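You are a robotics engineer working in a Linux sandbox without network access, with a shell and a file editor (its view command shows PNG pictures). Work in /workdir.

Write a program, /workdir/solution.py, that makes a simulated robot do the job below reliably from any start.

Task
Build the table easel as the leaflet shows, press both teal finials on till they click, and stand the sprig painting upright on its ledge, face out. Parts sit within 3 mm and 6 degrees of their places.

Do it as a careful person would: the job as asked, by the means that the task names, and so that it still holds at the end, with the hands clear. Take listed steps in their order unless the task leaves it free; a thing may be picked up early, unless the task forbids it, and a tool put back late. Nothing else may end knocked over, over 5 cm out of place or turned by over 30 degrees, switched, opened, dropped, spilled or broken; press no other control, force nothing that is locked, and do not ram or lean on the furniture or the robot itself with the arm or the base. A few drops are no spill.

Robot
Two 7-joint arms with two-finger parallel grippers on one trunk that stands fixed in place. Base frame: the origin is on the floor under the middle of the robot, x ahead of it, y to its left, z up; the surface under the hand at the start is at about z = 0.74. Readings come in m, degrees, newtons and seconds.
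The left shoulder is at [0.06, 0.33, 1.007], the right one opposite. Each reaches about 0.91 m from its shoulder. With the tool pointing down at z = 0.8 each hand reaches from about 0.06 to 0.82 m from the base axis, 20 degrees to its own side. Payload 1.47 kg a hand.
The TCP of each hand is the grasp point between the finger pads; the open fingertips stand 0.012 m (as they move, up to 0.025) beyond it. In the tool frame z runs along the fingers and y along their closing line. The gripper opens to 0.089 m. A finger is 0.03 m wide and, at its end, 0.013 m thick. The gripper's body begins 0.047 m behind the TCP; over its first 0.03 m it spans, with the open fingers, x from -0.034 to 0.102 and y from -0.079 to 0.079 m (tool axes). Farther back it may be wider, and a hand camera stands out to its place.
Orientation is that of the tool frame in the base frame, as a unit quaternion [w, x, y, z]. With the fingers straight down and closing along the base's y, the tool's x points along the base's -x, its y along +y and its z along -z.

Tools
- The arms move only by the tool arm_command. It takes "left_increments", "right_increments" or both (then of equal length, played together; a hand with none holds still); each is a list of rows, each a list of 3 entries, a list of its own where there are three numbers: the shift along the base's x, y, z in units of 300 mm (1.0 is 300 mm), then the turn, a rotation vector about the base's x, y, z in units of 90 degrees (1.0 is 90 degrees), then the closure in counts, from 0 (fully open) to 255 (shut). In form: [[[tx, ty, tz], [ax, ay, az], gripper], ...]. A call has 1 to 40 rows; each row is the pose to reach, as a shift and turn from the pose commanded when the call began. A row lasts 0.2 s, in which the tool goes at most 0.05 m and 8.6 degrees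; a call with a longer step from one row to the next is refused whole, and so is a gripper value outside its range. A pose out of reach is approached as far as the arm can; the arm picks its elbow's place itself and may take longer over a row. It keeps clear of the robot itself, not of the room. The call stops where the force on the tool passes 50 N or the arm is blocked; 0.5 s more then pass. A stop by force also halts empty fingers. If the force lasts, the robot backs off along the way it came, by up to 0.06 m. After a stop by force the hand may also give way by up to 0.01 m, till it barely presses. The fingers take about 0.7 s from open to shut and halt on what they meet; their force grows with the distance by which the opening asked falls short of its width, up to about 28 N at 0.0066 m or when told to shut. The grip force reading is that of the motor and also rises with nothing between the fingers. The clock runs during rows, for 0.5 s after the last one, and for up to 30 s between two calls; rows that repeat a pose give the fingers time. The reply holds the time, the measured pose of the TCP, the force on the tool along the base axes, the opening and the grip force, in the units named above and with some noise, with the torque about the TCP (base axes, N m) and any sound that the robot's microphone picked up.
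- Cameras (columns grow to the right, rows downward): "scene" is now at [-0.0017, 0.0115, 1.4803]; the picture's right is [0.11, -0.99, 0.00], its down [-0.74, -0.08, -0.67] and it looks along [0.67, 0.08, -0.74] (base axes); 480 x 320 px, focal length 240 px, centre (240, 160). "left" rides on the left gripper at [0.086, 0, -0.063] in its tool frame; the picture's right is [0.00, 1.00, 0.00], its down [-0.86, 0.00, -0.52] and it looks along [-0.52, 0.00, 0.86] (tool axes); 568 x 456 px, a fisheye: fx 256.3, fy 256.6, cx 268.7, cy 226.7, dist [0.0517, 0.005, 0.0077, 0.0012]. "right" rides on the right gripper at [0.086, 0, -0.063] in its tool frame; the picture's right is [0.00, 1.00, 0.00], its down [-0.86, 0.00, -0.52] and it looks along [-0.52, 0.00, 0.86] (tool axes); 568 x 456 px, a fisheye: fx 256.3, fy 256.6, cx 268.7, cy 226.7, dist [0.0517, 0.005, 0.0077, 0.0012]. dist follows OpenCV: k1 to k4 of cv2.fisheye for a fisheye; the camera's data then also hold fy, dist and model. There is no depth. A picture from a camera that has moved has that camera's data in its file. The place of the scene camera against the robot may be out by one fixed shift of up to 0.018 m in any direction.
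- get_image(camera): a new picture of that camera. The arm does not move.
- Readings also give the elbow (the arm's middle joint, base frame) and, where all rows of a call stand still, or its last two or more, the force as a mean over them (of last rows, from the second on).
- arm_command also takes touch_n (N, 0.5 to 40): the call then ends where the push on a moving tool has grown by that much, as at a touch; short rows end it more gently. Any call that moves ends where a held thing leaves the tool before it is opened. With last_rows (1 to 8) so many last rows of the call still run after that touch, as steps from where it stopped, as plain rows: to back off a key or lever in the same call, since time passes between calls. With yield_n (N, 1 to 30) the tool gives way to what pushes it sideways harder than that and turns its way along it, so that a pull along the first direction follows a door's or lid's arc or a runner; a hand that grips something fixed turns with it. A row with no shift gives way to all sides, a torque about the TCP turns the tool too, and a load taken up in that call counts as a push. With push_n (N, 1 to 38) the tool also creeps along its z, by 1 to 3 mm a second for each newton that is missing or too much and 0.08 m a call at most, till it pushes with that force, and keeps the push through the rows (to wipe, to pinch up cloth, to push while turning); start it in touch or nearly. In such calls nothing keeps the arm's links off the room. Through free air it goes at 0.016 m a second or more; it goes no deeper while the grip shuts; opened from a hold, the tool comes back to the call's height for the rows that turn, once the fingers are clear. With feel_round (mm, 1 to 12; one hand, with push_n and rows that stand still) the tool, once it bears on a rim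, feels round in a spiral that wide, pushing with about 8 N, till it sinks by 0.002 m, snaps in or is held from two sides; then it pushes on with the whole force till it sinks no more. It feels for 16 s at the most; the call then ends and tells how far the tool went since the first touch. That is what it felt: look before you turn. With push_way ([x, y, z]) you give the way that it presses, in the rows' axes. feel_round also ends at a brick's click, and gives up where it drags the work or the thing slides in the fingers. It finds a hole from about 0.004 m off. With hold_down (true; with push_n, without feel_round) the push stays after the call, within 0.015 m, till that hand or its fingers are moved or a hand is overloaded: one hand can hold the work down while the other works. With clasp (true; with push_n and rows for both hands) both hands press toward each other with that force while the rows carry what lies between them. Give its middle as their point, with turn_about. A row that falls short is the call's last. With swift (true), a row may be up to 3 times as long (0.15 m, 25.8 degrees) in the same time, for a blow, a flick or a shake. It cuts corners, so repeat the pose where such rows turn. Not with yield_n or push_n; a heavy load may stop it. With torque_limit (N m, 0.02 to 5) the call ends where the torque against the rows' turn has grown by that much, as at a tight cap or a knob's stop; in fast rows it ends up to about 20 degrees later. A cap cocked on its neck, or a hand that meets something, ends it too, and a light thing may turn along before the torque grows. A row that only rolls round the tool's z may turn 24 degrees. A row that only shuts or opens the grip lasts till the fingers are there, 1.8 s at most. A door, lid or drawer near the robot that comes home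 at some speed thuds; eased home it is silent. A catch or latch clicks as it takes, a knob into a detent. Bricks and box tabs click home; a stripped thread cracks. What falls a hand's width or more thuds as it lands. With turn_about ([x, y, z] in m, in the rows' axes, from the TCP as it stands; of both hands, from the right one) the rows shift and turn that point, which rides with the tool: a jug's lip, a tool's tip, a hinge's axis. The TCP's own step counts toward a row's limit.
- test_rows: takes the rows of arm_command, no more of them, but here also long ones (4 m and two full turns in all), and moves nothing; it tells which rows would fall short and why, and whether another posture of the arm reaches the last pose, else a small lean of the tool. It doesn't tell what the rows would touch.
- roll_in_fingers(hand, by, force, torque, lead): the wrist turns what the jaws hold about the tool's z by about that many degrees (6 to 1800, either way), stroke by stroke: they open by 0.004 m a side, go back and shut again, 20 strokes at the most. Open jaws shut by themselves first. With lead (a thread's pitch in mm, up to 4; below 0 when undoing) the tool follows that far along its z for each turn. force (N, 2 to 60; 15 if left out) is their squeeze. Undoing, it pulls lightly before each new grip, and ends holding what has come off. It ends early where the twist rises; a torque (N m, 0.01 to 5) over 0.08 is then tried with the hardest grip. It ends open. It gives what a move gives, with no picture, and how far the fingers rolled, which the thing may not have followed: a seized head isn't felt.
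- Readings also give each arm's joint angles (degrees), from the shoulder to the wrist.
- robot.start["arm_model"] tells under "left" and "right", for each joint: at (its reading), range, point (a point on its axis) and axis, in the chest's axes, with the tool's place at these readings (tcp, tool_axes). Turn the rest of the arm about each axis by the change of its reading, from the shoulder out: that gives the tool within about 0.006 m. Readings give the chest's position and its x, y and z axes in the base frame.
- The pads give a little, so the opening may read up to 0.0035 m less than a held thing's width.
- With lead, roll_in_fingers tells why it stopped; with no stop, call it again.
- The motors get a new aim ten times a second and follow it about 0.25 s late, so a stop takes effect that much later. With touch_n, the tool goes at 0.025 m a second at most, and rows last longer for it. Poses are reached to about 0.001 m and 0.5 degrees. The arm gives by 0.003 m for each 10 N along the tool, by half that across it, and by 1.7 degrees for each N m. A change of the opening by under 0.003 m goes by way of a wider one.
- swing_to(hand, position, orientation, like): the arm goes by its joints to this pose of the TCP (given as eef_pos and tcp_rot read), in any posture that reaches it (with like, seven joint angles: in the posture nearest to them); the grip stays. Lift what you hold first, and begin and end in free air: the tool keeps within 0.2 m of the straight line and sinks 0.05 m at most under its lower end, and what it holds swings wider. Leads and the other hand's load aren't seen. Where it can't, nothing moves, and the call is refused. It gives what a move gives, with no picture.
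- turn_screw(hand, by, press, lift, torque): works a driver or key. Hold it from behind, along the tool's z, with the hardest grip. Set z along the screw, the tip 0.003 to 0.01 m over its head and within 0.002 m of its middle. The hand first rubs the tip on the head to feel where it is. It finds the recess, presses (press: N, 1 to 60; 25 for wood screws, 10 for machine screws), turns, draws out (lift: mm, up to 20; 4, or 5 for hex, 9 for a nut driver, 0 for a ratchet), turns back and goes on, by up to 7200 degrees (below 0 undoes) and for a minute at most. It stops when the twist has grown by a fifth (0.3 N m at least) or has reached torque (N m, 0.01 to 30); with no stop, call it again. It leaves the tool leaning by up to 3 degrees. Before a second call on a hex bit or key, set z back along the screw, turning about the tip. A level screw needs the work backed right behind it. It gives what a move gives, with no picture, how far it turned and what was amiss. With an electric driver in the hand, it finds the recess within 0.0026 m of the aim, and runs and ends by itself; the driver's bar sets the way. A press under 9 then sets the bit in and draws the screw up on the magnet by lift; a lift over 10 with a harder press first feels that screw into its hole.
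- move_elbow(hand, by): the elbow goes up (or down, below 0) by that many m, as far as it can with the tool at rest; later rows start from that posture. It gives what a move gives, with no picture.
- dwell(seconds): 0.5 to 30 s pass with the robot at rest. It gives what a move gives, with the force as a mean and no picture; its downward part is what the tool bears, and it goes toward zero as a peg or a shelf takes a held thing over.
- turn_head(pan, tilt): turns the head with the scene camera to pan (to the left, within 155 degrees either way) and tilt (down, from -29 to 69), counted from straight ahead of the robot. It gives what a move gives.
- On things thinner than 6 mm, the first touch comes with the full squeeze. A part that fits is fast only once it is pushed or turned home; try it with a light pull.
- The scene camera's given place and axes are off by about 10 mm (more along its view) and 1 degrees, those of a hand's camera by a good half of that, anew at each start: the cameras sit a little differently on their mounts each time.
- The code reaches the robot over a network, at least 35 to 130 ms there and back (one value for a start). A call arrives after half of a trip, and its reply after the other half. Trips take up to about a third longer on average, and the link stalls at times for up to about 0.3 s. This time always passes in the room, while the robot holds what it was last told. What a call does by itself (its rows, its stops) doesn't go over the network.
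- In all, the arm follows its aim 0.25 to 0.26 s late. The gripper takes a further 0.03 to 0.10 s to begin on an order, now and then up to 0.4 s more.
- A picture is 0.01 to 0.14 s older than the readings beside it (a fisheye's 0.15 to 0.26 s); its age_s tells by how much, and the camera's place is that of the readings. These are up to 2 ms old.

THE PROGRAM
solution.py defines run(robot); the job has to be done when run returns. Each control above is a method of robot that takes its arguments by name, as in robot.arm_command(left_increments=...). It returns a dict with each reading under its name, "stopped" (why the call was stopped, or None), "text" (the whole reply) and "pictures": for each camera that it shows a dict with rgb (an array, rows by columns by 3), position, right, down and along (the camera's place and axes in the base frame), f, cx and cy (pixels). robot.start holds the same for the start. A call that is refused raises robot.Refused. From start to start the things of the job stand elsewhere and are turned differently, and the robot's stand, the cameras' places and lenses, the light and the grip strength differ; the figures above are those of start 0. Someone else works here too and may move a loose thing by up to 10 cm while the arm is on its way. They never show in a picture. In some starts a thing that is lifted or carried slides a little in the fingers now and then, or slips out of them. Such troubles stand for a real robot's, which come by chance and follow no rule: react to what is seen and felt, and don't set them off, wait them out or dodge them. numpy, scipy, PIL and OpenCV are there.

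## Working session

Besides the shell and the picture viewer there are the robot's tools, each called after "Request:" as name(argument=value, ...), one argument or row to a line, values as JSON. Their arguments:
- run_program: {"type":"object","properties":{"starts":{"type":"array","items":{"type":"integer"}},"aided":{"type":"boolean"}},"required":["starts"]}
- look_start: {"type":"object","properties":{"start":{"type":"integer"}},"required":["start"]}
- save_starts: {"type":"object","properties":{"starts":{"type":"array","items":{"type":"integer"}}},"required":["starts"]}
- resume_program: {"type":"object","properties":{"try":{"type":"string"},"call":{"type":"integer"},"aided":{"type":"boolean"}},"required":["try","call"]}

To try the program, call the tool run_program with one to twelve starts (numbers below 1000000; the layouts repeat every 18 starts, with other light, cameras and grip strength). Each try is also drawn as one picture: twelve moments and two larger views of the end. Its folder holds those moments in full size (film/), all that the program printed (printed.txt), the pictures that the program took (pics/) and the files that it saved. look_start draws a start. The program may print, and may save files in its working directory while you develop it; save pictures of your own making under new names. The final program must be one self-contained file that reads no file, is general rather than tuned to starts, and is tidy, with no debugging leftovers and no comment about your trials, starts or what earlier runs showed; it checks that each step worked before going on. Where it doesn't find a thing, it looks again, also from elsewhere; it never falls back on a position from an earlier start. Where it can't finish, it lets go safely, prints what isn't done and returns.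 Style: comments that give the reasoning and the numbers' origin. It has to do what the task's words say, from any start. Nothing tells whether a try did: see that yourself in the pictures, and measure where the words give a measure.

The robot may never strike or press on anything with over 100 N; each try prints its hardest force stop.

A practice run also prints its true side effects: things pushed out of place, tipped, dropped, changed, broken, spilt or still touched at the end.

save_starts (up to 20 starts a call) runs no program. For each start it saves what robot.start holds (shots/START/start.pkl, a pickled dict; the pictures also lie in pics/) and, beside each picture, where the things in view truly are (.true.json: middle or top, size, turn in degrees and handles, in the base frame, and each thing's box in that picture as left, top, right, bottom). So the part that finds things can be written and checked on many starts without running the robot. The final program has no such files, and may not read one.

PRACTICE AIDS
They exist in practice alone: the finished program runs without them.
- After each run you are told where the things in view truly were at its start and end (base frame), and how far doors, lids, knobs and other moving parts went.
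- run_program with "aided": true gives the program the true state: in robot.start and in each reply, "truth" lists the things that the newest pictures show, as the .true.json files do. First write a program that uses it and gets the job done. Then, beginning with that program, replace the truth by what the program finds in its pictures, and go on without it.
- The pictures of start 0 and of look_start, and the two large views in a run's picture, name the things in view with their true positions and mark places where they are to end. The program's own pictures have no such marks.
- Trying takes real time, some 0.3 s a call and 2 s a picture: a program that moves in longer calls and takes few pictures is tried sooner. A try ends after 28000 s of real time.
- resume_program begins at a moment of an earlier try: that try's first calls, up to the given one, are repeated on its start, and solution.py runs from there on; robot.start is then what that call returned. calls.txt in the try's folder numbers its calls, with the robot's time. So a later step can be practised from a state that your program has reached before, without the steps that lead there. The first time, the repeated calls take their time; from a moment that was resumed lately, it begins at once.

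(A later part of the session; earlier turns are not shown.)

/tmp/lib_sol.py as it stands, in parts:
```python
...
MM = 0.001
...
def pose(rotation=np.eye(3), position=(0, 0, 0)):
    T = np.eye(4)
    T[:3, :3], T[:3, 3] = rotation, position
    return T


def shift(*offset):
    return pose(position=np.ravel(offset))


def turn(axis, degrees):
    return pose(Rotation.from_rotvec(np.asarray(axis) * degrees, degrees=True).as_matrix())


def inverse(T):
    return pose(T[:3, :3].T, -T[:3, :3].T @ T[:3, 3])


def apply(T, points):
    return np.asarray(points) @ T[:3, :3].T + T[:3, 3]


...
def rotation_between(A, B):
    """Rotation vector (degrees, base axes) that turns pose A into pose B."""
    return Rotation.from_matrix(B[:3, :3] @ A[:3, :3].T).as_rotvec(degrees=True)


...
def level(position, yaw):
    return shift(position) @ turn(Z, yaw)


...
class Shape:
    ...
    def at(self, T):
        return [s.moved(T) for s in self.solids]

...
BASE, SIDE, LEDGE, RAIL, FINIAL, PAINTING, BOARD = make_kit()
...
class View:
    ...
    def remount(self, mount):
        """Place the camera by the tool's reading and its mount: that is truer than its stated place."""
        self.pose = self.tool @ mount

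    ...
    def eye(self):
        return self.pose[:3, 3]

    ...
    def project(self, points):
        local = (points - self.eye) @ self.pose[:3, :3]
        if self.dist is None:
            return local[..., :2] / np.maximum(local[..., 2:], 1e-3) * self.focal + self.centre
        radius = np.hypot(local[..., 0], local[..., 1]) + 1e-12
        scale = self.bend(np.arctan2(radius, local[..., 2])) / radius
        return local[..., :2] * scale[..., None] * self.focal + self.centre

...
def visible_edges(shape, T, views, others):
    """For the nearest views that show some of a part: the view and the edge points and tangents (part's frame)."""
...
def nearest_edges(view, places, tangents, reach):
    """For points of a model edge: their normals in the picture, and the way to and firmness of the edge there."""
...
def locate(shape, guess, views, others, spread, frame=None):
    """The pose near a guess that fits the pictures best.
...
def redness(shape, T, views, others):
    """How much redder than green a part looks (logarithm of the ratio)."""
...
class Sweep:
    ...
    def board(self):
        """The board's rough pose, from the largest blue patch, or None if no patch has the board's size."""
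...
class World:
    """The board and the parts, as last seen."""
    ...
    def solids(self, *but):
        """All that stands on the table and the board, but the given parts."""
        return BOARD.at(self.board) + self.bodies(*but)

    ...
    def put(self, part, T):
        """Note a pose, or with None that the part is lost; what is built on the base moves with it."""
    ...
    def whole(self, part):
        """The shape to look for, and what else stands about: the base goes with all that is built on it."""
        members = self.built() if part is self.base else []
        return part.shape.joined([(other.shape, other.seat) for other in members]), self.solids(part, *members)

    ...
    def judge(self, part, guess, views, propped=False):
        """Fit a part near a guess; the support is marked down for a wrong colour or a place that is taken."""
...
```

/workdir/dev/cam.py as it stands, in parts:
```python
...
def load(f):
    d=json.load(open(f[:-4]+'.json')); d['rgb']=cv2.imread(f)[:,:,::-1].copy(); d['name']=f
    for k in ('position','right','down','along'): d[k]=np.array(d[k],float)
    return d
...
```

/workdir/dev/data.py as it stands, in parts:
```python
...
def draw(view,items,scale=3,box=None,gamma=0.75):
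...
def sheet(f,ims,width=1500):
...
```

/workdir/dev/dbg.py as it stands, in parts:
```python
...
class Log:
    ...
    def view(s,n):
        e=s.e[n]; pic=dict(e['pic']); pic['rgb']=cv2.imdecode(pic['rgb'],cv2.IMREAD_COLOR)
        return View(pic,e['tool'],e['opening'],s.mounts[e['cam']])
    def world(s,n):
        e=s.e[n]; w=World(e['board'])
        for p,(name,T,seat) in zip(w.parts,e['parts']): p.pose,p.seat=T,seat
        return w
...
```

```bash
cd /workdir; ls dev; cat dev/z_debug.py dev/z_inj.py dev/dbg.py dev/build.sh dev/ed.py dev/summ.py
```

```text
ba.py
build.sh
calib.py
cam.py
data.py
dbg.py
ed.py
grid.py
kin.py
lib0.py
lib1.py
mont.py
mounts.pkl
summ.py
t1.py
t10.py
t11.py
t12.py
t13.py
t14.py
t2.py
t3.py
t4.py
t5.py
t6.py
t7.py
t8.py
t9.py
t_cal.py
z_collect.py
z_debug.py
z_inj.py
z_t1.py
z_t2.py
z_t3.py
z_x.py


# ======== dev only
import time as _t, pickle as _pk, traceback as _tb
np.set_printoptions(precision=1,suppress=True,linewidth=200)
_SH={'easel side':SIDE,'easel ledge':LEDGE,'easel top rail':RAIL,'sprig painting':PAINTING,'teal finial':FINIAL,'easel base':BASE}
_D=dict(t0=_t.time(),truth=None,n=0,log=[],job=None,calls=0)
def _p(*a): print(f"[{_t.time()-_D['t0']:.0f}s c{_D['calls']} p{_D['n']}]",*a,flush=True)
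def _err(shape,T):
    c=[t for t in _D['truth'] or [] if _SH.get(t['name']) is shape]
    if not c: return ''
    m=apply(T,shape.middle); t=min(c,key=lambda t:np.linalg.norm(m-t['centre']))
    return f"err {(m-t['centre'])*1000} yaw {(heading(T)-t['yaw']-90+90)%180-90:.1f}"
_look=Arm.look
def look(self):
    v=_look(self); _D['truth']=self.readings.get('truth'); _D['n']+=1; v.n=_D['n']
    pic=dict(self.readings['pictures'][self.name]); pic['rgb']=cv2.imencode('.png',np.asarray(pic['rgb'],np.uint8))[1]
    w=_D['job'].world; l=_D['job'].load
    _D['log'].append(dict(n=v.n,cam=self.name,pic=pic,tool=v.tool,opening=v.opening,truth=_D['truth'],board=w.board,parts=[(p.name,p.pose,p.seat) for p in w.parts],load=l and (l.part.name,l.pose)))
    return v
Arm.look=look
def _wrap(cls,name,before=None,after=None):
    f=getattr(cls,name) if cls else globals()[name]
    def g(*a,**k):
        if before: before(*a,**k)
        r=f(*a,**k)
        if after: after(r,*a,**k)
        return r
    setattr(cls,name,g) if cls else globals().__setitem__(name,g)
_track=track
def track(shape,guess,views,others,near,far,frame=None):
    r=_track(shape,guess,views,others,near,far,frame)
    d=apply(r.pose,shape.middle)-apply(guess,shape.middle); rot=rotation_between(guess,r.pose)
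    if frame is not None: d=d@frame[:3,:3]; rot=rot@frame[:3,:3]
    _p(f"    track {shape.name}{' in hand' if frame is not None else ''} s={r.support:.2f} n={r.count} d={d*1000} r={rot}",_err(shape,r.pose)); return r
_wrap(None,'calibrate',after=lambda r,*a:_p('calibrated',round(r[1],2)))
_wrap(World,'search',after=lambda r,w,parts,*a:_p('  search',*[f"\n      {p.name} "+('LOST' if p.pose is None else f"{p.pose[:3,3]*1000} tilt {tilt(p.pose):.0f} {_err(p.shape,p.pose)}") for p in parts]))
_J=[]
_wrap(World,'judge',after=lambda r,w,p,*a,**k:_J.append(f"{r.support:.2f}"))
_wrap(World,'confirm',before=lambda *a:_J.clear(),after=lambda r,w,p,*a:_p('  confirm',p.name,r,' '.join(_J),*([f'tilt {tilt(p.pose):.0f} head {heading(p.pose):.0f}',_err(p.shape,p.pose)] if r else [])))
_wrap(Job,'do',before=lambda j,s:_p('STEP',s.name))
_wrap(Job,'grasp',before=lambda j,p,h:_p(f"  pick {p.name} {h.arm.name} at {h.tool[:3,3]*1000} lean {180-tilt(h.tool):.0f} roll {np.degrees(h.arm.chain.roll(h.tool)):.0f} grasp {h.grasp.pose[:3,3]*1000} open {h.opening*1000:.0f} cost {h.cost:.1f}"),
      after=lambda r,j,p,h:_p(f"  gripped w={h.arm.opening*1000:.1f} dq={np.degrees(h.arm.joints-h.arm.chain.natural(h.arm.tool,False)).round() if h.arm.chain.natural(h.arm.tool,False) is not None else None}"))
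for _n in ('recover','let_go','audit','set_down','regrasp','tip_back','press','release','find','topple','centre'): _wrap(Job,_n,before=lambda j,*a,_n=_n,**k:_p('  '+_n))
def _felt(r,a,target,force,**k):
    l=_D['job'].load
    if r or force!=6: _p(f"    feel {force}N -> {r} short by {(a.tool[:3,3]-target[:3,3])*1000} F={a.reading('ft_force')} {a.heard}")
_wrap(Arm,'feel',after=_felt)
def _note(reply,a,*args,**k):
    if reply.get('stopped') and 'as much as was asked' not in reply['stopped']: _p('    STOPPED',reply['stopped'],a.tool[:3,3]*1000)
    for line in reply['text'].splitlines():
        if line.startswith('heard'): _p('    '+line)
    f=a.reading('ft_force')
    if np.linalg.norm(f)>12: _p('    FORCE',f)
_wrap(Arm,'call',after=_note)
_wrap(Job,'__init__',after=lambda r,j,*a:_D.update(job=j))
class _R:
    def __init__(s,r): s._r=r
    def __getattr__(s,n):
        f=getattr(s._r,n)
        if n in('start','Refused'): return f
        def g(*a,**k):
            _D['calls']+=1
            if _t.time()-_D['t0']>_D.get('cap',1500): raise KeyboardInterrupt('dev time cap')
            return f(*a,**k)
        return g
def _restore(job,run,n):
    import glob
    d=_pk.load(open(glob.glob(f'/workdir/runs/{run}*/dbg.pkl')[0],'rb')); e=[e for e in d['log'] if e['n']==n][0]
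    for a in job.arms: a.mount=d['mounts'][a.name]
    w=job.world=World(e['board'])
    for p,(name,T,seat) in zip(w.parts,e['parts']):
        p.pose,p.seat,p.sure=T,seat,p.home is not None
        if seat is not None: p.step=min((s for s in STEPS if s.shape is p.shape),key=lambda s:distance(s.final,seat))
def _peek(tag,name='painting'):
    j=_D['job']; r=j.robot.get_image(camera=j.busy.name)
    _p('   PEEK',tag,[(t['centre'],t['yaw'],t.get('tilt')) for t in r['truth'] if name in t['name']],'tool',j.busy.tool[:3,3]*1000,'aim',j.busy.aim[:3,3]*1000,f'w {j.busy.opening*1000:.1f}')
def _truths():
    return '; '.join(f"{t['name'][-6:]} {np.round(np.array(t['centre'])*1000)} y{t['yaw']:.0f} t{t['tilt']}" for t in _D['truth'] or [] if t['name'] in _SH)
_wrap(Job,'audit',after=lambda r,j:_p('   truth:',_truths()))
# ---- injected drops
_rng=np.random.default_rng()
_D['drops']={}
_go=Job.go
def go(self,arm,goal):
    l=self.load
    if l and _D['drops'].get(l.part.name,0)>_rng.random() and not hasattr(l.part,'dropped'):
        l.part.dropped=True
        rows=along([arm.aim,*route(self.world,arm,goal,apply(l.pose,l.part.shape.skin))],0.03,7.5)[-36:]
        k=int(_rng.integers(1,len(rows)+1)); rows=(rows+rows[-1:]*3)[:k+3]; wide=int(255*(1-(l.width+0.006)/FULL_OPENING))
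        _p(f'INJECT drop of {l.part.name} at row {k}/{len(rows)}',apply(rows[k-1]@l.pose,l.part.shape.middle)*1000)
        inc=[[((T[:3,3]-arm.aim[:3,3])/0.3).tolist(),(rotation_between(arm.aim,T)/90).tolist(),255 if i<k else wide] for i,T in enumerate(rows)]
        arm.call('arm_command',**{arm.name+'_increments':inc}); arm.aim=rows[-1]; arm.play([arm.aim]*3)
        raise Trouble('injected drop')
    _go(self,arm,goal)
Job.go=go
_run=run
def run(robot):
    import io,sys,contextlib as cl
    real=sys.stdout; f=open('log.txt','w')
    class Tee:
        def write(s,x):
            f.write(x); f.flush()
            if any(k in x for k in ('Trying','Stopped:','Not done','is built','INJECT','Error','end, clock')): real.write(x[-110:].strip()+'\n')
        def flush(s): pass
    with cl.redirect_stdout(Tee()):
        try: _run(_R(robot))
        except BaseException: print(_tb.format_exc())
        _p('end, clock',_D['job'].readings['clock'])
    f.close()
    _pk.dump(dict(log=_D['log'],mounts={a.name:a.mount for a in _D['job'].arms}),open('dbg.pkl','wb'))
_D['cap']=1500
if _rng.random()<0.6: _D['drops']=dict(side=0.35,ledge=0.5,rail=0.5,finial=0.35)
from data import *
class Log:
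    def __init__(s,run):
        f=glob.glob(f'/workdir/runs/{run}*/dbg.pkl')[0]; d=pickle.load(open(f,'rb')); s.mounts=d['mounts']; s.e={e['n']:e for e in d['log']}
    def view(s,n):
        e=s.e[n]; pic=dict(e['pic']); pic['rgb']=cv2.imdecode(pic['rgb'],cv2.IMREAD_COLOR)
        return View(pic,e['tool'],e['opening'],s.mounts[e['cam']])
    def world(s,n):
        e=s.e[n]; w=World(e['board'])
        for p,(name,T,seat) in zip(w.parts,e['parts']): p.pose,p.seat=T,seat
        return w
    def truth(s,n,name): return [t for t in s.e[n]['truth'] or [] if name in t['name']]
#!/bin/bash
cd /workdir; cat src/*.py "$@" > solution.py
def sub(f,a,b,n=1):
    f='/workdir/src/'+{'a':'a_geom.py','b':'b_view.py','c':'c_arm.py','d':'d_see.py','e':'e_world.py','f':'f_plan.py','g':'g_job.py'}.get(f,f)
    s=open(f).read(); assert a in s,(f,a); assert n!=1 or s.count(a)==1,(f,a,s.count(a)); open(f,'w').write(s.replace(a,b))
import sys,glob,re
for d in sorted(glob.glob(f'/workdir/runs/{sys.argv[1]}_start*')):
    L=open(d+'/log.txt').read().splitlines(); print('==',d.split('/')[-1])
    step=''
    for l in L:
        if 'STEP' in l: step=l.split('STEP')[1]
        m=re.search(r'in hand s=(\S+) n=\d+ d=\[(.*?)\] r=\[(.*?)\]',l)
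        slid=m and (max(abs(float(x)) for x in m.group(2).split())>2.5 or float(m.group(1))<0.55)
        e=re.search(r'track .* err \[(.*?)\]',l); bad=e and max(abs(float(x)) for x in e.group(1).split())>2.2 and 'finial' not in l
        if slid or bad or re.search(r'Trying|INJECT|let_go|Stopped|Not done|is built|end, clock|FORCE|LOST|Error|Interrupt|thud$|topple|centre|regrasp|set_down',l) and 'feel' not in l: print('  ',step,'|',re.sub(r'\s+',' ',l)[:150])
```

```bash
cd /workdir; ls runs | tail -20; head -40 runs/024_start19/log.txt | cut -c1-200; cat dev/data.py; cat dev/z_x.py
```

```text
022_start0
023_start1
023_start2
023_start3
023_start4
024_start18
024_start19
024_start20
024_start21
024_start22
024_start23
024_start24
024_start25
024_start26
024_start27
024_start28
024_start29
025_start23
026_start21
027_start21
[103s c21 p7] calibrated 0.85
[216s c36 p14] calibrated 0.95
[435s c36 p14]   search 
      base [532.1  99.7 763.7] tilt 0 err [ 0.1 -0.3 -0.3] yaw 0.1 
      side LOST 
      side [531.3 -90.1 762.6] tilt 0 err [-0.8 -0.2  0.6] yaw 0.2 
      painting [ 666.4 -179.7  750.1] tilt 0 err [-0.6  0.2  0.1] yaw 0.5 
      rail [699.3 167.6 745.7] tilt 0 err [-0.7 -0.4 -0.3] yaw -0.1 
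      ledge [678.  305.5 745.7] tilt 0 err [-0.1  0.6  0.2] yaw -0.1 
      finial [723.5  -4.8 745.7] tilt 0 err [-0.5  0.2  0.2] yaw 86.6 
      finial [470.8 227.6 745.7] tilt 0 err [-0.2 -0.4  0.2] yaw -27.9
[435s c36 p14] STEP left side
[435s c36 p14]   pick side left at [555.2 -90.2 900.8] lean 0 roll -41 grasp [ 24.    0.  138.2] open 30 cost 0.0
[451s c40 p15]     track side s=0.63 n=185 d=[ 0.1 -1.  -0. ] r=[0.  0.  0.1] 
[463s c43 p16]     track side s=0.73 n=226 d=[ 0.5 -0.3 -0. ] r=[ 0.1 -0.  -0.3] 
[470s c45 p16]   gripped w=12.0 dq=[-23.   6.  37.  -1. -27.   4.  13.]
[474s c46 p16] INJECT drop of side at row 2/5 [532.  -63.1 891.6]
Trying again: injected drop.
[480s c48 p16]   recover
[480s c48 p16]   release
[483s c50 p16]   audit
[514s c57 p19]     track base s=0.82 n=996 d=[-0.1 -0.   0.5] r=[ 0.  -0.   0.1] 
[514s c57 p19]    truth: l side [532. 290. 841.] y-90 t0; l side [607.  26. 767.] y-42 t92;  ledge [680. 302. 756.] y34 t0; p rail [700. 168. 752.] y-94 t0; inting [ 667. -180.  801.] y-90 t90; finial
[514s c57 p19]   find
[552s c63 p22]   search 
      side [551.  -29.5 770.5] tilt 92 err [ 0.2 -0.1  0.9] yaw 85.8
[578s c67 p24]   confirm side True 0.54 tilt 91 head -46 err [0.2 0.8 2.8] yaw 85.8
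[578s c67 p24] STEP left side
[578s c67 p24]   regrasp
Trying again: the side cannot be taken where it lies.
[579s c67 p24]   recover
[579s c67 p24]   audit
[612s c73 p27]     track base s=0.74 n=981 d=[-0.3  0.   0.1] r=[-0.  -0.1  0.1] 
[612s c73 p27]    truth: l side [532. 290. 841.] y-90 t0; l side [607.  26. 767.] y-42 t92;  ledge [680. 302. 756.] y34 t0; p rail [700. 168. 752.] y-94 t0; inting [ 667. -180.  801.] y-90 t90; finial
[612s c73 p27] STEP left side
[612s c73 p27]   regrasp
Trying again: the side cannot be taken where it lies.
[613s c73 p27]   recover
[613s c73 p27]   audit
[644s c79 p30]     track base s=0.67 n=981 d=[-0.   0.4  0.2] r=[ 0.  -0.  -0.1] 
import sys,pickle,glob,time,os
sys.path.insert(0,'/workdir')
import numpy as np
np.set_printoptions(precision=2,suppress=True,linewidth=170)
src=''.join(open(f).read() for f in sorted(glob.glob('/workdir/src/*.py')))
open('/tmp/lib_sol.py','w').write(src); sys.path.insert(0,'/tmp')
from lib_sol import *
LOGS=sorted(glob.glob('/workdir/runs/01[56]*/log.pkl'))
def views(f,cam,tag=None,mount=None):
    return [View(e['pic'],e['tool'],e['opening'] or FULL_OPENING,mount) for e in pickle.load(open(f,'rb')) if e['cam']==cam and tag in (None,e['tag'])]
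def truth(f):
    out={}
    for e in pickle.load(open(f,'rb')):
        for t in e['truth'] or []:
            out[(t['name'],round(t['centre'][0],2),round(t['centre'][1],2))]=t
    return list(out.values())
def true_poses(f):
    out=[]
    for t in truth(f):
        c=np.array(t['centre']); n=t['name']
        sh={'easel side':SIDE,'easel ledge':LEDGE,'easel top rail':RAIL,'sprig painting':PAINTING,'teal finial':FINIAL,'easel base':BASE}.get(n)
        if n=='blue project board': out.append((BOARD,shift(c[0],c[1],0.746)))
        if sh: out.append((sh,level(c,t['yaw']+90)@shift(-sh.middle)))
    return out
def draw(view,items,scale=3,box=None,gamma=0.75):
    im=(255*(np.clip(view.rgb,0,255)/255)**gamma).astype(np.uint8)
    im=cv2.resize(im,None,fx=scale,fy=scale,interpolation=cv2.INTER_CUBIC); allp=[]
    for sh,T in items:
        for v,p,t in visible_edges(sh,T,[view],[s for o,P in items if P is not T for s in o.at(P)]):
            uv=(view.project(apply(T,p))+0.5)*scale-0.5; allp.append(uv)
            for u in uv: cv2.circle(im,tuple(int(x) for x in np.rint(u*16)),12,(0,255,0),-1,cv2.LINE_AA,4)
    if box=='auto' and allp:
        a=allp[0]; l=np.maximum(a.min(0)-15*scale,0).astype(int); h=(a.max(0)+15*scale).astype(int); im=im[l[1]:h[1],l[0]:h[0]]
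    elif box is not None and box!='auto': im=im[box[1]*scale:box[3]*scale,box[0]*scale:box[2]*scale]
    return im
def sheet(f,ims,width=1500):
    rows=[[]]
    for im in ims:
        if sum(i.shape[1]+4 for i in rows[-1])+im.shape[1]>width and rows[-1]: rows.append([])
        rows[-1].append(im)
    R=[]
    for r in rows:
        h=max(i.shape[0] for i in r); R.append(np.hstack([np.pad(i,((0,h-i.shape[0]+4),(0,4),(0,0))) for i in r]))
    w=max(r.shape[1] for r in R)
    cv2.imwrite(f,np.vstack([np.pad(r,((0,0),(0,w-r.shape[1]),(0,0))) for r in R])[:,:,::-1])

def run(robot):
    np.set_printoptions(precision=2,suppress=True)
    R=dict(robot.start); arms=[Arm(robot,R,n) for n in ('left','right')]
    a=min(arms,key=lambda a:abs(a.tool[1,3]+0.05)); s=a.sign
    a.closure=100
    def probe(x,y,yaw,tag):
        T=level((x,y,1.0),yaw)@FINGERS_DOWN
        a.travel(level((*a.aim[:2,3],1.0),heading(a.aim))@FINGERS_DOWN,T,shift(0,0,-0.04)@T)
        hit=a.feel(shift(0,0,-0.13)@T,2.5,step=0.003)
        print(tag,hit,'behind',round((0.926-a.tool[2,3])*1000,1),'x',round((0.544-a.tool[0,3])*1000,1),'y',round((a.tool[1,3]+0.05)*1000,1),'w',round(a.opening*1000,1))
        a.travel(shift(0,0,0.04)@a.aim,step=0.015)
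    for w in (0.012,0.044):
        a.travel(shift(0,0,1.0-a.aim[2,3])@a.aim); a.grip(w)
        for d in (18,24,30,38,46,54,62,70,78):
            probe(0.544-d*MM-w/2,-0.05,90*s,d)
    a.travel(shift(0,0,1.0-a.aim[2,3])@a.aim); a.grip(0.012)
    for e in (4,9,14,19,24):
        probe(0.544-0.04,-0.05+s*(0.066+e*MM),90*s,f'e{e}')
```

```bash
cd /workdir; grep -n "" runs/024_start20/log.txt | sed -n 30,120p | cut -c1-190
```

```text
30:[562s c62 p22]     track side in hand s=0.86 n=117 d=[-0.7  0.5 -0.5] r=[-0.  -0.1  0. ] err [-0.1 -0.4 -0.2] yaw 0.2
31:[562s c62 p22]     track base s=0.82 n=490 d=[ 0.2  0.4 -0.1] r=[-0.1  0.   0.1] 
32:[570s c64 p23]     track side in hand s=0.87 n=114 d=[-0.1  0.   0. ] r=[ 0.  0. -0.] err [-0.7 -0.1 -0.2] yaw 0.2
33:[571s c64 p23]     track base s=0.83 n=489 d=[-0.5  0.2  0.1] r=[-0.  -0.1  0. ] 
34:[577s c65 p23]     feel 5N -> True short by [0.  0.2 9.2] F=[-0.3 -0.8  1. ] 
35:[577s c65 p23]   release
36:[589s c68 p24]     track base s=0.77 n=658 d=[ 0.4 -0.2 -0.1] r=[-0.  0. -0.] 
37:[590s c68 p24]     track side s=0.80 n=151 d=[-0.4 -0.1  0.2] r=[ 0.1 -0.1  0.1] err [ 0.2 -0.8 -1.1] yaw 0.1
38:[590s c68 p24] STEP ledge
39:[591s c68 p24]   pick ledge left at [567.1 463.6 773.2] lean 0 roll -31 grasp [-3.5  0.  27.7] open 45 cost 0.0
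40:[608s c71 p25]   confirm ledge True 0.83 0.59 0.55 0.41 0.59 0.57 0.35 0.49 tilt 0 head 136 err [ 0.3 -0.8 -0. ] yaw 0.1
41:[618s c74 p26]     track ledge s=0.74 n=269 d=[ 0.2  0.1 -0.3] r=[-0. -0. -0.] 
42:[624s c76 p26]   gripped w=26.8 dq=[-8.  0.  9. -0. -6.  0.  4.]
43:[630s c77 p26]     STOPPED stopped in row 8 (left hand): the held thing left the tool; the commanded pose is now the measured one [566.9 463.3 802.9]
44:Trying again: the left arm stopped: stopped in row 8 (left hand): the held thing left the tool; the commanded pose is now the measured one.
45:[630s c77 p26]   recover
46:[630s c77 p26]   release
47:[633s c79 p26]   audit
48:[664s c86 p29]     track base s=0.73 n=2284 d=[0.6 0.  0.8] r=[ 0.   0.  -0.2] 
49:[665s c86 p29]     track side s=0.73 n=702 d=[-0.2  0.2  0.2] r=[-0.2  0.  -0.3] err [ 0.9 -0.5 -0.3] yaw -0.4
50:[665s c86 p29]     track side s=0.71 n=774 d=[ 0.1 -0.3  0.2] r=[-0.1  0.1 -0.2] err [ 0.4 -0.  -0.4] yaw -0.3
51:[665s c86 p29]    truth: l side [482. 192. 843.] y-90 t0; l side [481. 109. 843.] y-90 t0;  ledge [568. 464. 756.] y46 t0; p rail [620. -12. 752.] y171 t0; inting [ 617. -130.  801.] y-90
52:[665s c86 p29]   find
53:[693s c92 p32]   search 
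54:      ledge [565.1 466.8 745.5] tilt 0 err [-0.4  0.3 -0. ] yaw -0.0
55:[718s c96 p34]   confirm ledge True 0.83 0.47 0.42 0.47 0.42 0.00 0.58 0.47 tilt 0 head 136 err [-0.2  0.6 -0. ] yaw 0.1
56:[718s c96 p34] STEP ledge
57:[719s c96 p34]   pick ledge left at [567.8 464.6 773.2] lean 0 roll -31 grasp [-3.5  0.  27.7] open 45 cost 0.0
58:[734s c99 p35]     track ledge s=0.86 n=269 d=[-0.3 -0.8 -0.2] r=[-0.  -0.   0.1] 
59:[744s c102 p36]     track ledge s=0.75 n=269 d=[ 0.1 -0.2  0. ] r=[-0.  0.  0.] 
60:[747s c103 p36]   gripped w=26.7 dq=[  9.   0. -10.  -0.   7.   0.  -5.]
61:[753s c104 p36] INJECT drop of ledge at row 22/25 [479.5 228.6 965.8]
62:[757s c105 p36]     STOPPED stopped in row 1 (left hand): the held thing left the tool; the commanded pose is now the measured one [568.8 464.7 803.9]
63:Trying again: injected drop.
64:[760s c106 p36]   recover
65:[760s c106 p36]   release
66:[763s c108 p36]   audit
67:[796s c115 p39]     track base s=0.78 n=492 d=[-0.4 -0.8  0.3] r=[0.1 0.  0.1] 
68:[796s c115 p39]     track side s=0.71 n=41 d=[-0.2  0.1 -0.1] r=[0.  0.1 0. ] err [ 0.5 -1.6 -0.3] yaw -0.1
69:[796s c115 p39]     track side s=0.85 n=57 d=[ 0.1  0.  -0.2] r=[ 0.  -0.1  0.1] err [-0.  -0.7 -0.5] yaw -0.0
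70:[796s c115 p39]    truth: l side [482. 192. 843.] y-90 t0; l side [481. 109. 843.] y-90 t0;  ledge [570. 463. 756.] y46 t0; p rail [620. -12. 752.] y171 t0; inting [ 617. -130.  801.] y-9
71:[796s c115 p39]   find
72:Trying again: the left arm stopped: out of reach.
73:[803s c116 p39]   recover
74:[803s c116 p39]   audit
75:Trying again: the left arm stopped: out of reach.
76:[806s c117 p39]   recover
77:[806s c117 p39]   audit
78:Trying again: the left arm stopped: out of reach.
79:[808s c118 p39]   recover
80:[808s c118 p39]   audit
81:Stopped: the left arm stopped: out of reach.
82:Not done: ledge, rail, left finial, right finial, painting.
83:[813s c120 p39] end, clock 365.1
```

```bash
cd /workdir; ls runs/024_start20; grep -nE "^ *(10[2-9]|11[0-9])\b" runs/024_start20/calls.txt | cut -c1-420
```

```text
calls.txt
dbg.pkl
film
film.png
log.txt
pics
printed.txt
solution.py
102:102 312.7 s get_image
103:103 315.2 s arm_command
104:104 317.8 s arm_command
105:105 321.3 s arm_command
106:106 323.4 s arm_command
107:107 325.1 s arm_command
108:108 326.5 s arm_command
109:109 333.0 s arm_command
110:110 335.1 s arm_command
111:111 336.0 s get_image
112:112 344.7 s arm_command
113:113 345.6 s get_image
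114:114 351.3 s arm_command
115:115 352.2 s get_image
116:116 358.4 s arm_command
117:117 360.4 s arm_command
118:118 361.9 s arm_command
119:119 363.3 s arm_command
```

```bash
cd /workdir/dev; cat > t15.py <<'E'
from dbg import *
import lib_sol as S, resource
L=Log('024_start19'); vs=[L.view(n) for n in range(1,15)]
w=L.world(15); 
side=w.parts[1]; T=w.board@side.home
w2=World(w.board); w2.put(w2.base,w.base.pose)
for name,ww in (('as then',w2),('all',w)):
    shape,others=ww.whole(ww.parts[1])
    fit=locate(shape,T,vs,others,(4,4,1,.3,.3,3)); print(name,fit.support,fit.count,fit.pose[:3,3]*1000,redness(SIDE,fit.pose,vs,others),ww.judge(ww.parts[1],T,vs).support)
T2=w.board@w.parts[2].home
fit2=locate(shape,T2,vs,w2.solids(),(4,4,1,.3,.3,3)); print(fit2.support,fit2.count,redness(SIDE,fit2.pose,vs,w2.solids()))
ims=[draw(v,[(SIDE,fit.pose)],2,'auto') for v,_,_ in visible_edges(SIDE,fit.pose,vs,others)]
sheet('/tmp/a.png',ims)
print(resource.getrusage(0).ru_maxrss/1e3)
E
python t15.py
```

```text
as then 0.484831982962201 1018 [531.49 289.98 762.42] 0.23960177600383759 0.484831982962201
all 0.484831982962201 1018 [531.49 289.98 762.42] 0.23960177600383759 0.484831982962201
0.7782255054016985 737 0.2459772378206253
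297.7
```

View /tmp/a.png

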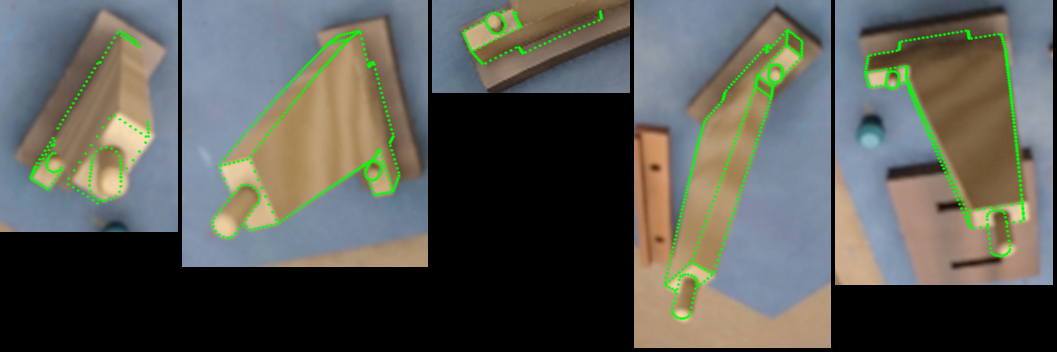

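```bash
cd /workdir/dev; cat > t16.py <<'E'
from dbg import *
import lib_sol as S
SH={'easel side':SIDE,'easel ledge':LEDGE,'easel top rail':RAIL,'sprig painting':PAINTING,'teal finial':FINIAL,'easel base':BASE}
def tposes(L,ns):
    out={}
    for n in ns:
        for t in L.e[n]['truth'] or []:
            if t['name'] in SH: out[(t['name'],round(t['centre'][0],2),round(t['centre'][1],2))]=(SH[t['name']],level(t['centre'],t['yaw']+90)@shift(-SH[t['name']].middle))
    return list(out.values())
def truemount(L,cam,ns,verbose=False):
    ns=[n for n in ns if L.e[n]['cam']==cam]
    items=tposes(L,range(1,15)); vs=[L.view(n) for n in ns]; M=L.mounts[cam]; board=L.e[15]['board']
    ch=np.zeros(6)
    for reach in (2.5,2,1.5,1.2,0.8,0.8):
        A=[];b=[];sup=[]
        for v in vs:
            v.remount(M); s=[]
            for sh,T in items:
                if sh is FINIAL: continue
                oth=[x for o,P in items if P is not T for x in o.at(P)]+BOARD.at(board)
                for _,p,t in visible_edges(sh,T,[v],oth):
                    P=apply(T,p); nrm,off,firm=nearest_edges(v,P,t@T[:3,:3].T,reach); p0=v.project(P); J=[]
                    for k in range(6):
                        d=np.zeros(6); d[k]=0.1*MM if k<3 else 0.02
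                        v.remount(M@shift(d[:3])@turn(d[3:],1)); J.append(((v.project(P)-p0)*nrm).sum(1)/(0.1 if k<3 else 0.02)); 
                    v.remount(M); w=np.sqrt(firm)/(1+(off/reach)**2); A.append(np.array(J).T*w[:,None]); b.append(off*w); s+=list(firm*np.exp(-.5*(off/.8)**2))
            sup.append(np.mean(s))
        d=np.linalg.lstsq(np.vstack(A),np.concatenate(b),rcond=None)[0]; M=M@shift(d[:3]*MM)@turn(d[3:],1)
        if verbose and reach in(2.5,0.8): print(np.array(sup))
    D=inverse(L.mounts[cam])@M
    return D[:3,3]*1000,rotation_between(np.eye(4),D),np.mean(sup)
if __name__=='__main__':
  for s in [19,18,20,21,22,23,24,25,26,28,29]:
    L=Log(f'024_start{s}')
    for cam in ('left','right'): print(s,cam,*truemount(L,cam,range(1,15),s==19))
E
python t16.py
```

```text
[0.66 0.68 0.76 0.6  0.56 0.56 0.63]
[0.78 0.77 0.77 0.73 0.73 0.69 0.72]
[0.78 0.77 0.77 0.73 0.73 0.69 0.72]
19 left [-2.07 -0.29  0.09] [0.05 0.24 0.28] 0.7416488063851673
[0.7  0.7  0.69 0.76 0.72 0.61 0.65]
[0.84 0.76 0.78 0.79 0.77 0.78 0.81]
[0.84 0.76 0.78 0.79 0.77 0.78 0.81]
19 right [-0.4  -0.98 -0.08] [-0.08  0.04  0.08] 0.7915918572166907
18 left [-0.32  0.87 -0.21] [ 0.14  0.05 -0.09] 0.7862481423107258
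18 right [-1.09 -0.72  0.19] [-0.05  0.18  0.03] 0.7657099089708758
20 left [-0.19  0.73 -0.3 ] [ 0.08  0.01 -0.08] 0.8010013527828457
20 right [-0.65 -0.56  0.17] [-0.02  0.1  -0.01] 0.7895039316557216
21 left [ 0.02  0.59 -0.33] [ 0.01 -0.01 -0.04] 0.7000463132373278
21 right [ 0.4   0.59 -0.87] [ 0.02 -0.04  0.01] 0.7528614221288196
22 left [-1.    0.47  0.18] [0.13 0.13 0.02] 0.7068543972251209
22 right [-0.99 -0.21  0.14] [ 0.02  0.15 -0.01] 0.7625353888698546
23 left [-0.69 -0.08  1.17] [0.07 0.07 0.03] 0.7934644388295308
23 right [-0.06  0.4  -0.85] [0.01 0.04 0.03] 0.8005592223182575
24 left [-0.3   0.57  0.17] [ 0.08  0.04 -0.  ] nan
24 right [-1.64 -0.2  -0.12] [-0.09  0.25  0.07] 0.8124205507331191
25 left [-1.02  0.77  0.13] [0.05 0.13 0.05] 0.7945833443382729
25 right [-0.29 -0.3  -0.03] [-0.05  0.08  0.02] 0.721345571153007
26 left [-0.18 -0.26 -0.02] [-0.07  0.01 -0.11] 0.7824960563938713
26 right [-0.04  0.64 -0.91] [0.02 0.   0.01] 0.7562348206291691
28 left [-0.61  0.89  0.97] [ 0.19  0.09 -0.05] 0.7913494569686591
28 right [-0.17 -0.31  0.16] [-0.01  0.05 -0.08] 0.7859655811729456
29 left [-0.57  1.49 -0.57] [0.24 0.07 0.01] 0.7099878112393662
29 right [-0.94 -0.5  -0.07] [-0.06  0.13 -0.01] 0.7381872752774756
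numpy/_core/fromnumeric.py:3860: RuntimeWarning: Mean of empty slice.
  return _methods._mean(a, axis=axis, dtype=dtype,
numpy/_core/_methods.py:144: RuntimeWarning: invalid value encountered in scalar divide
  ret = ret.dtype.type(ret / rcount)
```

```bash
cd /workdir; grep -h "truth:" runs/024_start21/log.txt runs/024_start23/log.txt | tail -3 | cut -c1-420; ls start0/pics shots | head -30; python - <<'E'
import json,glob
f=sorted(glob.glob('/workdir/shots/*/pics/*scene*.true.json'))[0]
d=json.load(open(f)); print(f)
for t in (d if isinstance(d,list) else d.get('things',d)): print({k:v for k,v in t.items() if k!='box'})
E
```

```text
[1201s c203 p61]    truth: l side [531.  -8. 843.] y-90 t0; l side [532. -92. 843.] y-89 t0;  ledge [499. -50. 796.] y-89 t0; p rail [556. -50. 920.] y-90 t0; inting [517. -50. 848.] y-90 t71; finial [556.  -8. 938.] y133 t0; finial [556. -92. 938.] y-168 t0; l base [532. -50. 755.] y-90 t0
[710s c104 p32]    truth: l side [532.  42. 843.] y-90 t0; l side [532. -41. 843.] y-90 t0;  ledge [500.   1. 796.] y-90 t0; p rail [671. -51. 752.] y36 t0; inting [ 667. -280.  801.] y-90 t90; finial [735. 240. 757.] y11 t0; finial [ 630. -213.  757.] y28 t0; l base [532.   0. 755.] y-90 t0
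[1212s c214 p64]    truth: l side [532.  42. 843.] y-90 t0; l side [532. -41. 843.] y-90 t0;  ledge [500.   0. 796.] y-90 t0; p rail [557.   0. 920.] y90 t0; inting [518.   0. 848.] y-90 t72; finial [557.  42. 938.] y-97 t0; finial [557. -41. 938.] y-8 t0; l base [532.   0. 755.] y-90 t0
shots:
0
1
10
11
12
13
14
15
16
17
2
3
4
5
6
7
8
9

start0/pics:
000_left.json
000_left.png
000_right.json
000_right.png
000_scene.json
000_scene.png
/workdir/shots/0/pics/000_scene.true.json
{'name': 'easel side', 'centre': [0.582, 0.29, 0.841], 'size': [0.012, 0.091, 0.182], 'yaw': -90.0, 'tilt': 0, 'foot_top_z': [0.75, 0.932]}
{'name': 'easel side', 'centre': [0.582, -0.09, 0.841], 'size': [0.012, 0.091, 0.182], 'yaw': -90.0, 'tilt': 0, 'foot_top_z': [0.75, 0.932]}
{'name': 'easel ledge', 'centre': [0.713, 0.4, 0.756], 'size': [0.15, 0.027, 0.021], 'yaw': 65.0, 'tilt': 0, 'foot_top_z': [0.746, 0.767]}
{'name': 'easel top rail', 'centre': [0.713, -0.035, 0.752], 'size': [0.132, 0.024, 0.012], 'yaw': 69.0, 'tilt': 0, 'foot_top_z': [0.746, 0.758]}
{'name': 'sprig painting', 'centre': [0.717, -0.18, 0.801], 'size': [0.102, 0.102, 0.012], 'yaw': -90.0, 'tilt': 90, 'foot_top_z': [0.75, 0.852]}
{'name': 'teal finial', 'centre': [0.758, 0.296, 0.757], 'size': [0.023, 0.023, 0.023], 'yaw': -90.0, 'tilt': 0, 'foot_top_z': [0.746, 0.769]}
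{'name': 'teal finial', 'centre': [0.489, 0.062, 0.757], 'size': [0.023, 0.023, 0.023], 'yaw': -92.0, 'tilt': 0, 'foot_top_z': [0.746, 0.769]}
{'name': 'red t-shirt', 'centre': [0.612, -0.65, 0.742], 'corners': [[0.454, -0.85, 0.742], [0.755, -0.86, 0.743], [0.846, -0.557, 0.743], [0.386, -0.541, 0.743]], 'top_z': 0.748}
{'name': 'easel base', 'centre': [0.582, 0.1, 0.755], 'size': [0.16, 0.12, 0.018], 'yaw': -90.0, 'tilt': 0, 'foot_top_z': [0.746, 0.764]}
```

View /workdir/start0/pics/000_scene.png

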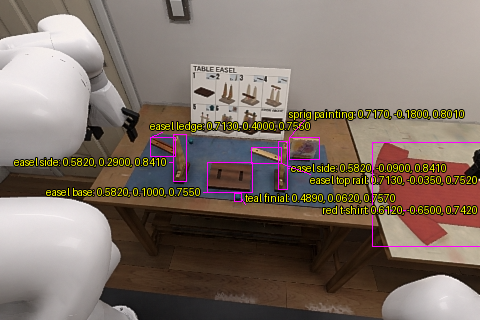

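```bash
cd /workdir; for f in runs/0{17,18,19,20,21,22,23,24}*/; do g=$f/log.txt; [ -f $g ] || g=$f/printed.txt; echo "== $f gripped $(grep -c gripped $g)"; grep -E "left the tool|slipped|INJECT" $g | grep -v "^Trying again: the .* arm stopped" | cut -c1-200; done; grep -l "left the tool" runs/0{0,1[0-6]}*/printed.txt
```

```text
== runs/017_start9/ gripped 0
== runs/018_start0/ gripped 0
== runs/019_start0/ gripped 0
[567s c239 p49]     STOPPED stopped in row 16 (left hand): the held thing left the tool; the commanded pose is now the measured one [ 685.3  229.2 1004.2]
== runs/020_start0/ gripped 0
== runs/021_start0/ gripped 0
== runs/022_start0/ gripped 0
== runs/023_start1/ gripped 0
== runs/023_start2/ gripped 0
== runs/023_start3/ gripped 0
== runs/023_start4/ gripped 0
[214s c46 p16]     STOPPED stopped in row 9 (left hand): the held thing left the tool; the commanded pose is now the measured one [455.6  -7.8 935. ]
== runs/024_start18/ gripped 8
== runs/024_start19/ gripped 1
[474s c46 p16] INJECT drop of side at row 2/5 [532.  -63.1 891.6]
== runs/024_start20/ gripped 4
[630s c77 p26]     STOPPED stopped in row 8 (left hand): the held thing left the tool; the commanded pose is now the measured one [566.9 463.3 802.9]
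[753s c104 p36] INJECT drop of ledge at row 22/25 [479.5 228.6 965.8]
[757s c105 p36]     STOPPED stopped in row 1 (left hand): the held thing left the tool; the commanded pose is now the measured one [568.8 464.7 803.9]
== runs/024_start21/ gripped 7
== runs/024_start22/ gripped 3
[648s c93 p28] INJECT drop of ledge at row 29/32 [399.7 -50.7 900.8]
== runs/024_start23/ gripped 7
== runs/024_start24/ gripped 7
[693s c103 p32] INJECT drop of ledge at row 19/22 [531.7 180.5 966.1]
[1062s c185 p55] INJECT drop of finial at row 17/20 [403.5 111.5 947.4]
== runs/024_start25/ gripped 11
[525s c61 p21] INJECT drop of side at row 3/6 [531.6   8.4 891.7]
[1289s c236 p72] INJECT drop of finial at row 2/5 [391.4  10.4 834.3]
== runs/024_start26/ gripped 4
[491s c45 p16] INJECT drop of side at row 8/11 [432.2 141.7 875.8]
[676s c90 p30] INJECT drop of side at row 4/7 [431.5 -16.3 889.7]
== runs/024_start27/ gripped 1
== runs/024_start28/ gripped 8
[516s c64 p21] INJECT drop of side at row 5/8 [531.9 -41.7 891.7]
[1240s c243 p71] INJECT drop of ledge at row 1/4 [702.5 274.3 812.2]
[1453s c291 p86] INJECT drop of rail at row 11/14 [555.7  50.3 962.5]
== runs/024_start29/ gripped 7
[750s c106 p33] INJECT drop of rail at row 10/13 [520.  127.1 961.5]
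[1085s c175 p53]     STOPPED stopped in row 9 (right hand): the held thing left the tool; the commanded pose is now the measured one [572.  -59.1 943.2]
runs/009_start8/printed.txt
runs/012_start10/printed.txt
runs/013_start10/printed.txt
```

```bash
cd /workdir; grep -vE "track base|truth:" runs/024_start26/log.txt | sed -n 12,90p | cut -c1-170; grep "truth:" runs/024_start26/log.txt | cut -c1-110
```

```text
[257s c36 p14] STEP left side
[257s c36 p14]   pick side left at [455.3 289.8 900.3] lean 0 roll -6 grasp [ 24.    0.  138.2] open 30 cost 0.0
[468s c40 p15]     track side s=0.75 n=160 d=[0.1 0.1 0. ] r=[0. 0. 0.] 
[482s c43 p16]     track side s=0.77 n=175 d=[-0.3 -0.  -0. ] r=[0.  0.  0.1] 
[485s c44 p16]   gripped w=12.0 dq=[-22.  -1.  21.   0.   4.   0.  -4.]
[491s c45 p16] INJECT drop of side at row 8/11 [432.2 141.7 875.8]
Trying again: injected drop.
[500s c47 p16]   recover
[505s c48 p17]     track side in hand s=0.69 n=122 d=[-3.   0.1  4.7] r=[0.1 2.7 0.1] err [-0.7 -0.6 29.1] yaw 0.3
[505s c48 p17]   set_down
[516s c50 p18]     track side in hand s=0.80 n=124 d=[-1.1  0.1 27.7] r=[-0.  -4.5 -0. ] err [ 0.4 -0.4  0.7] yaw 0.3
[524s c52 p19]     track side in hand s=0.79 n=123 d=[-0.1 -0.  -0. ] r=[ 0.  -0.1 -0. ] err [ 0.1 -0.   0.4] yaw 0.4
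[529s c53 p19]     feel 5N -> True short by [-1.   0.7  8.1] F=[0.1 0.3 0.3] 
[529s c53 p19]   release
[534s c55 p19]   audit
[566s c62 p22] STEP left side
[566s c62 p22]   pick side left at [456.2 289.8 899. ] lean 0 roll -6 grasp [ 24.    0.  138.2] open 30 cost 0.0
[576s c65 p23]   confirm side True 0.83 tilt 0 head -1 err [ 0.1  0.8 -0.5] yaw -1.0
[587s c68 p24]     track side s=0.76 n=173 d=[-0.5 -0.5  0.2] r=[ 0.  -0.   0.1] 
[591s c69 p24]   gripped w=12.0 dq=[-26.  -1.  25.  -0.   5.   0.  -4.]
[604s c72 p25]     track side in hand s=0.87 n=120 d=[-0.3  0.3 11.9] r=[-0.  -0.4  0. ] err [-0.2 -0.7  0.4] yaw 0.2
[614s c74 p26]     track side in hand s=0.85 n=123 d=[0.8 0.1 4.6] r=[-0.   1.1 -0.1] err [ 0.1 -0.3  0.2] yaw 0.3
[622s c76 p27]     track side in hand s=0.85 n=123 d=[-0.  0.  0.] r=[-0. -0. -0.] err [0.3 0.1 0.2] yaw 0.3
[632s c78 p27]     feel 5N -> True short by [ 0.6 -0.2  9.9] F=[0.6 0.2 0.3] 
[632s c78 p27]   release
[644s c81 p28]     track side s=0.82 n=151 d=[ 0.1 -0.   0.3] r=[-0.1 -0.2  0. ] err [ 0.3 -0.5 -0.6] yaw 0.3
[644s c81 p28] STEP right side
[644s c81 p28]   pick side right at [456.1 -90.  898.8] lean 0 roll 31 grasp [ 24.    0.  138.2] open 30 cost 0.0
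[659s c85 p29]     track side s=0.75 n=150 d=[-0.3 -0.1  0. ] r=[-0.  -0.  -0.1] 
[669s c88 p30]     track side s=0.79 n=161 d=[-0.1  0.  -0.2] r=[-0.   0.  -0.1] 
[672s c89 p30]   gripped w=11.9 dq=[-31.   1.  31.  -0.  -3.   0.   2.]
[676s c90 p30] INJECT drop of side at row 4/7 [431.5 -16.3 889.7]
Trying again: injected drop.
[680s c92 p30]   recover
[680s c92 p30]   release
[683s c94 p30]   audit
[720s c102 p33]     track side s=0.70 n=754 d=[-0.   0.1  0.7] r=[ 0.1  0.3 -0.1] err [0.4 0.6 0.1] yaw -0.1
[720s c102 p33]   find
[755s c108 p36]   search 
      side [423.6 -30.  769.4] tilt 90 err [-0.1 -0.5 -0.6] yaw -2.8
[779s c112 p38]   confirm side True 0.78 tilt 90 head -7 err [ 0.3 -0.1 -0.6] yaw -2.8
[779s c112 p38] STEP right side
[780s c112 p38]   regrasp
[782s c112 p38]   pick side left at [455.   67.5 789.3] lean 0 roll 68 grasp [ 19.4 -19.8 100. ] open 62 cost 1.2
[795s c115 p39]     track side s=0.82 n=196 d=[-0.3  0.2  0.2] r=[ 0.  -0.  -0.1] 
[804s c118 p40]     track side s=0.78 n=196 d=[-0.4  0.2 -0.2] r=[ 0.1 -0.   0. ] 
[807s c119 p40]   gripped w=45.3 dq=[-8.  0.  8.  0. -4.  0.  3.]
[812s c120 p40]   set_down
[826s c122 p41]     track side in hand s=0.78 n=171 d=[4.3 0.5 0.6] r=[-1.3 -3.4  0.1] err [ 0.7  0.2 -0.2] yaw 11.1
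Trying again: the side has slid so that the hand has no room.
[826s c122 p41]   recover
[831s c123 p42]     track side in hand s=0.79 n=171 d=[ 0. -0. -0.] r=[-0. -0.  0.] err [ 0.7  0.2 -0.2] yaw 11.1
[831s c123 p42]   set_down
[834s c123 p42]   let_go
[855s c125 p42]   release
[860s c127 p42]   audit
[895s c134 p45]     track side s=0.71 n=777 d=[-0.1  0.1  0.4] r=[0.  0.2 0. ] err [0.5 0.3 0.3] yaw 0.2
[895s c134 p45]   find
[928s c140 p48]   search 
      side [552.5 -39.7 750.8] tilt 90 err [ 0.5 -0.7 -1.2] yaw 3.0
[952s c144 p50]   confirm side True 0.75 tilt 90 head -0 err [ 0.5 -0.4 -1.2] yaw 2.8
[952s c144 p50] STEP right side
[952s c144 p50]   pick side left at [572.8  69.2 775. ] lean 38 roll 68 grasp [ 20.2 -24.1 108.7] open 62 cost 1.6
[965s c147 p51]     track side s=0.85 n=237 d=[-0.6 -0.2  0.2] r=[-0.   0.   0.1] 
[972s c149 p51]     feel 6N -> True short by [1.4 3.9 8.2] F=[-1.5  0.   1.3] 
Trying again: the left hand met something.
[975s c150 p51]   recover
[975s c150 p51]   audit
[1010s c157 p54]     track side s=0.71 n=758 d=[-0.1  0.2  0.4] r=[0.1 0.2 0.1] err [0.5 0.5 0.1] yaw 0.2
[1010s c157 p54] STEP right side
[1010s c157 p54]   pick side left at [572.1  69.  775.2] lean 38 roll 68 grasp [ 20.2 -24.1 108.7] open 62 cost 1.6
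[1022s c160 p55]     track side s=0.12 n=240 d=[-0.1  7.1  0. ] r=[0.  0.  9.3] 
Trying again: the side is gone.
[1022s c160 p55] STEP right side
[1022s c160 p55]   find
[1063s c167 p58]   search 
      side [588.6   8.7 750.8] tilt 90 err [ 0.1 -0.4 -1.2] yaw 4.5
[1087s c171 p60]   confirm side True 0.78 tilt 90 head -3 err [ 0.2 -0.2 -1.2] yaw 4.4
[1087s c171 p60]   regrasp
[566s c62 p22]    truth: l side [431. 290. 841.] y-90 t0; l side [432. -90. 841.] y-90 t0;  ledge [445. 393. 7
[720s c102 p33]    truth: l side [431. 142. 843.] y-90 t0; l side [433.  49. 770.] y-94 t90;  ledge [445. 393.
[895s c134 p45]    truth: l side [431. 142. 843.] y-90 t0; l side [552.  40. 752.] y87 t90;  ledge [445. 393. 
[1010s c157 p54]    truth: l side [431. 142. 843.] y-90 t0; l side [592.  88. 752.] y83 t90;  ledge [445. 393.
[1128s c177 p63]    truth: l side [431. 142. 843.] y-90 t0; l side [592.  88. 752.] y83 t90;  ledge [445. 393.
[1170s c183 p66]    truth: l side [431. 142. 843.] y-90 t0; l side [592.  88. 752.] y83 t90;  ledge [445. 393.
[1205s c189 p69]    truth: l side [431. 142. 843.] y-90 t0; l side [592.  88. 752.] y83 t90;  ledge [445. 393.
```

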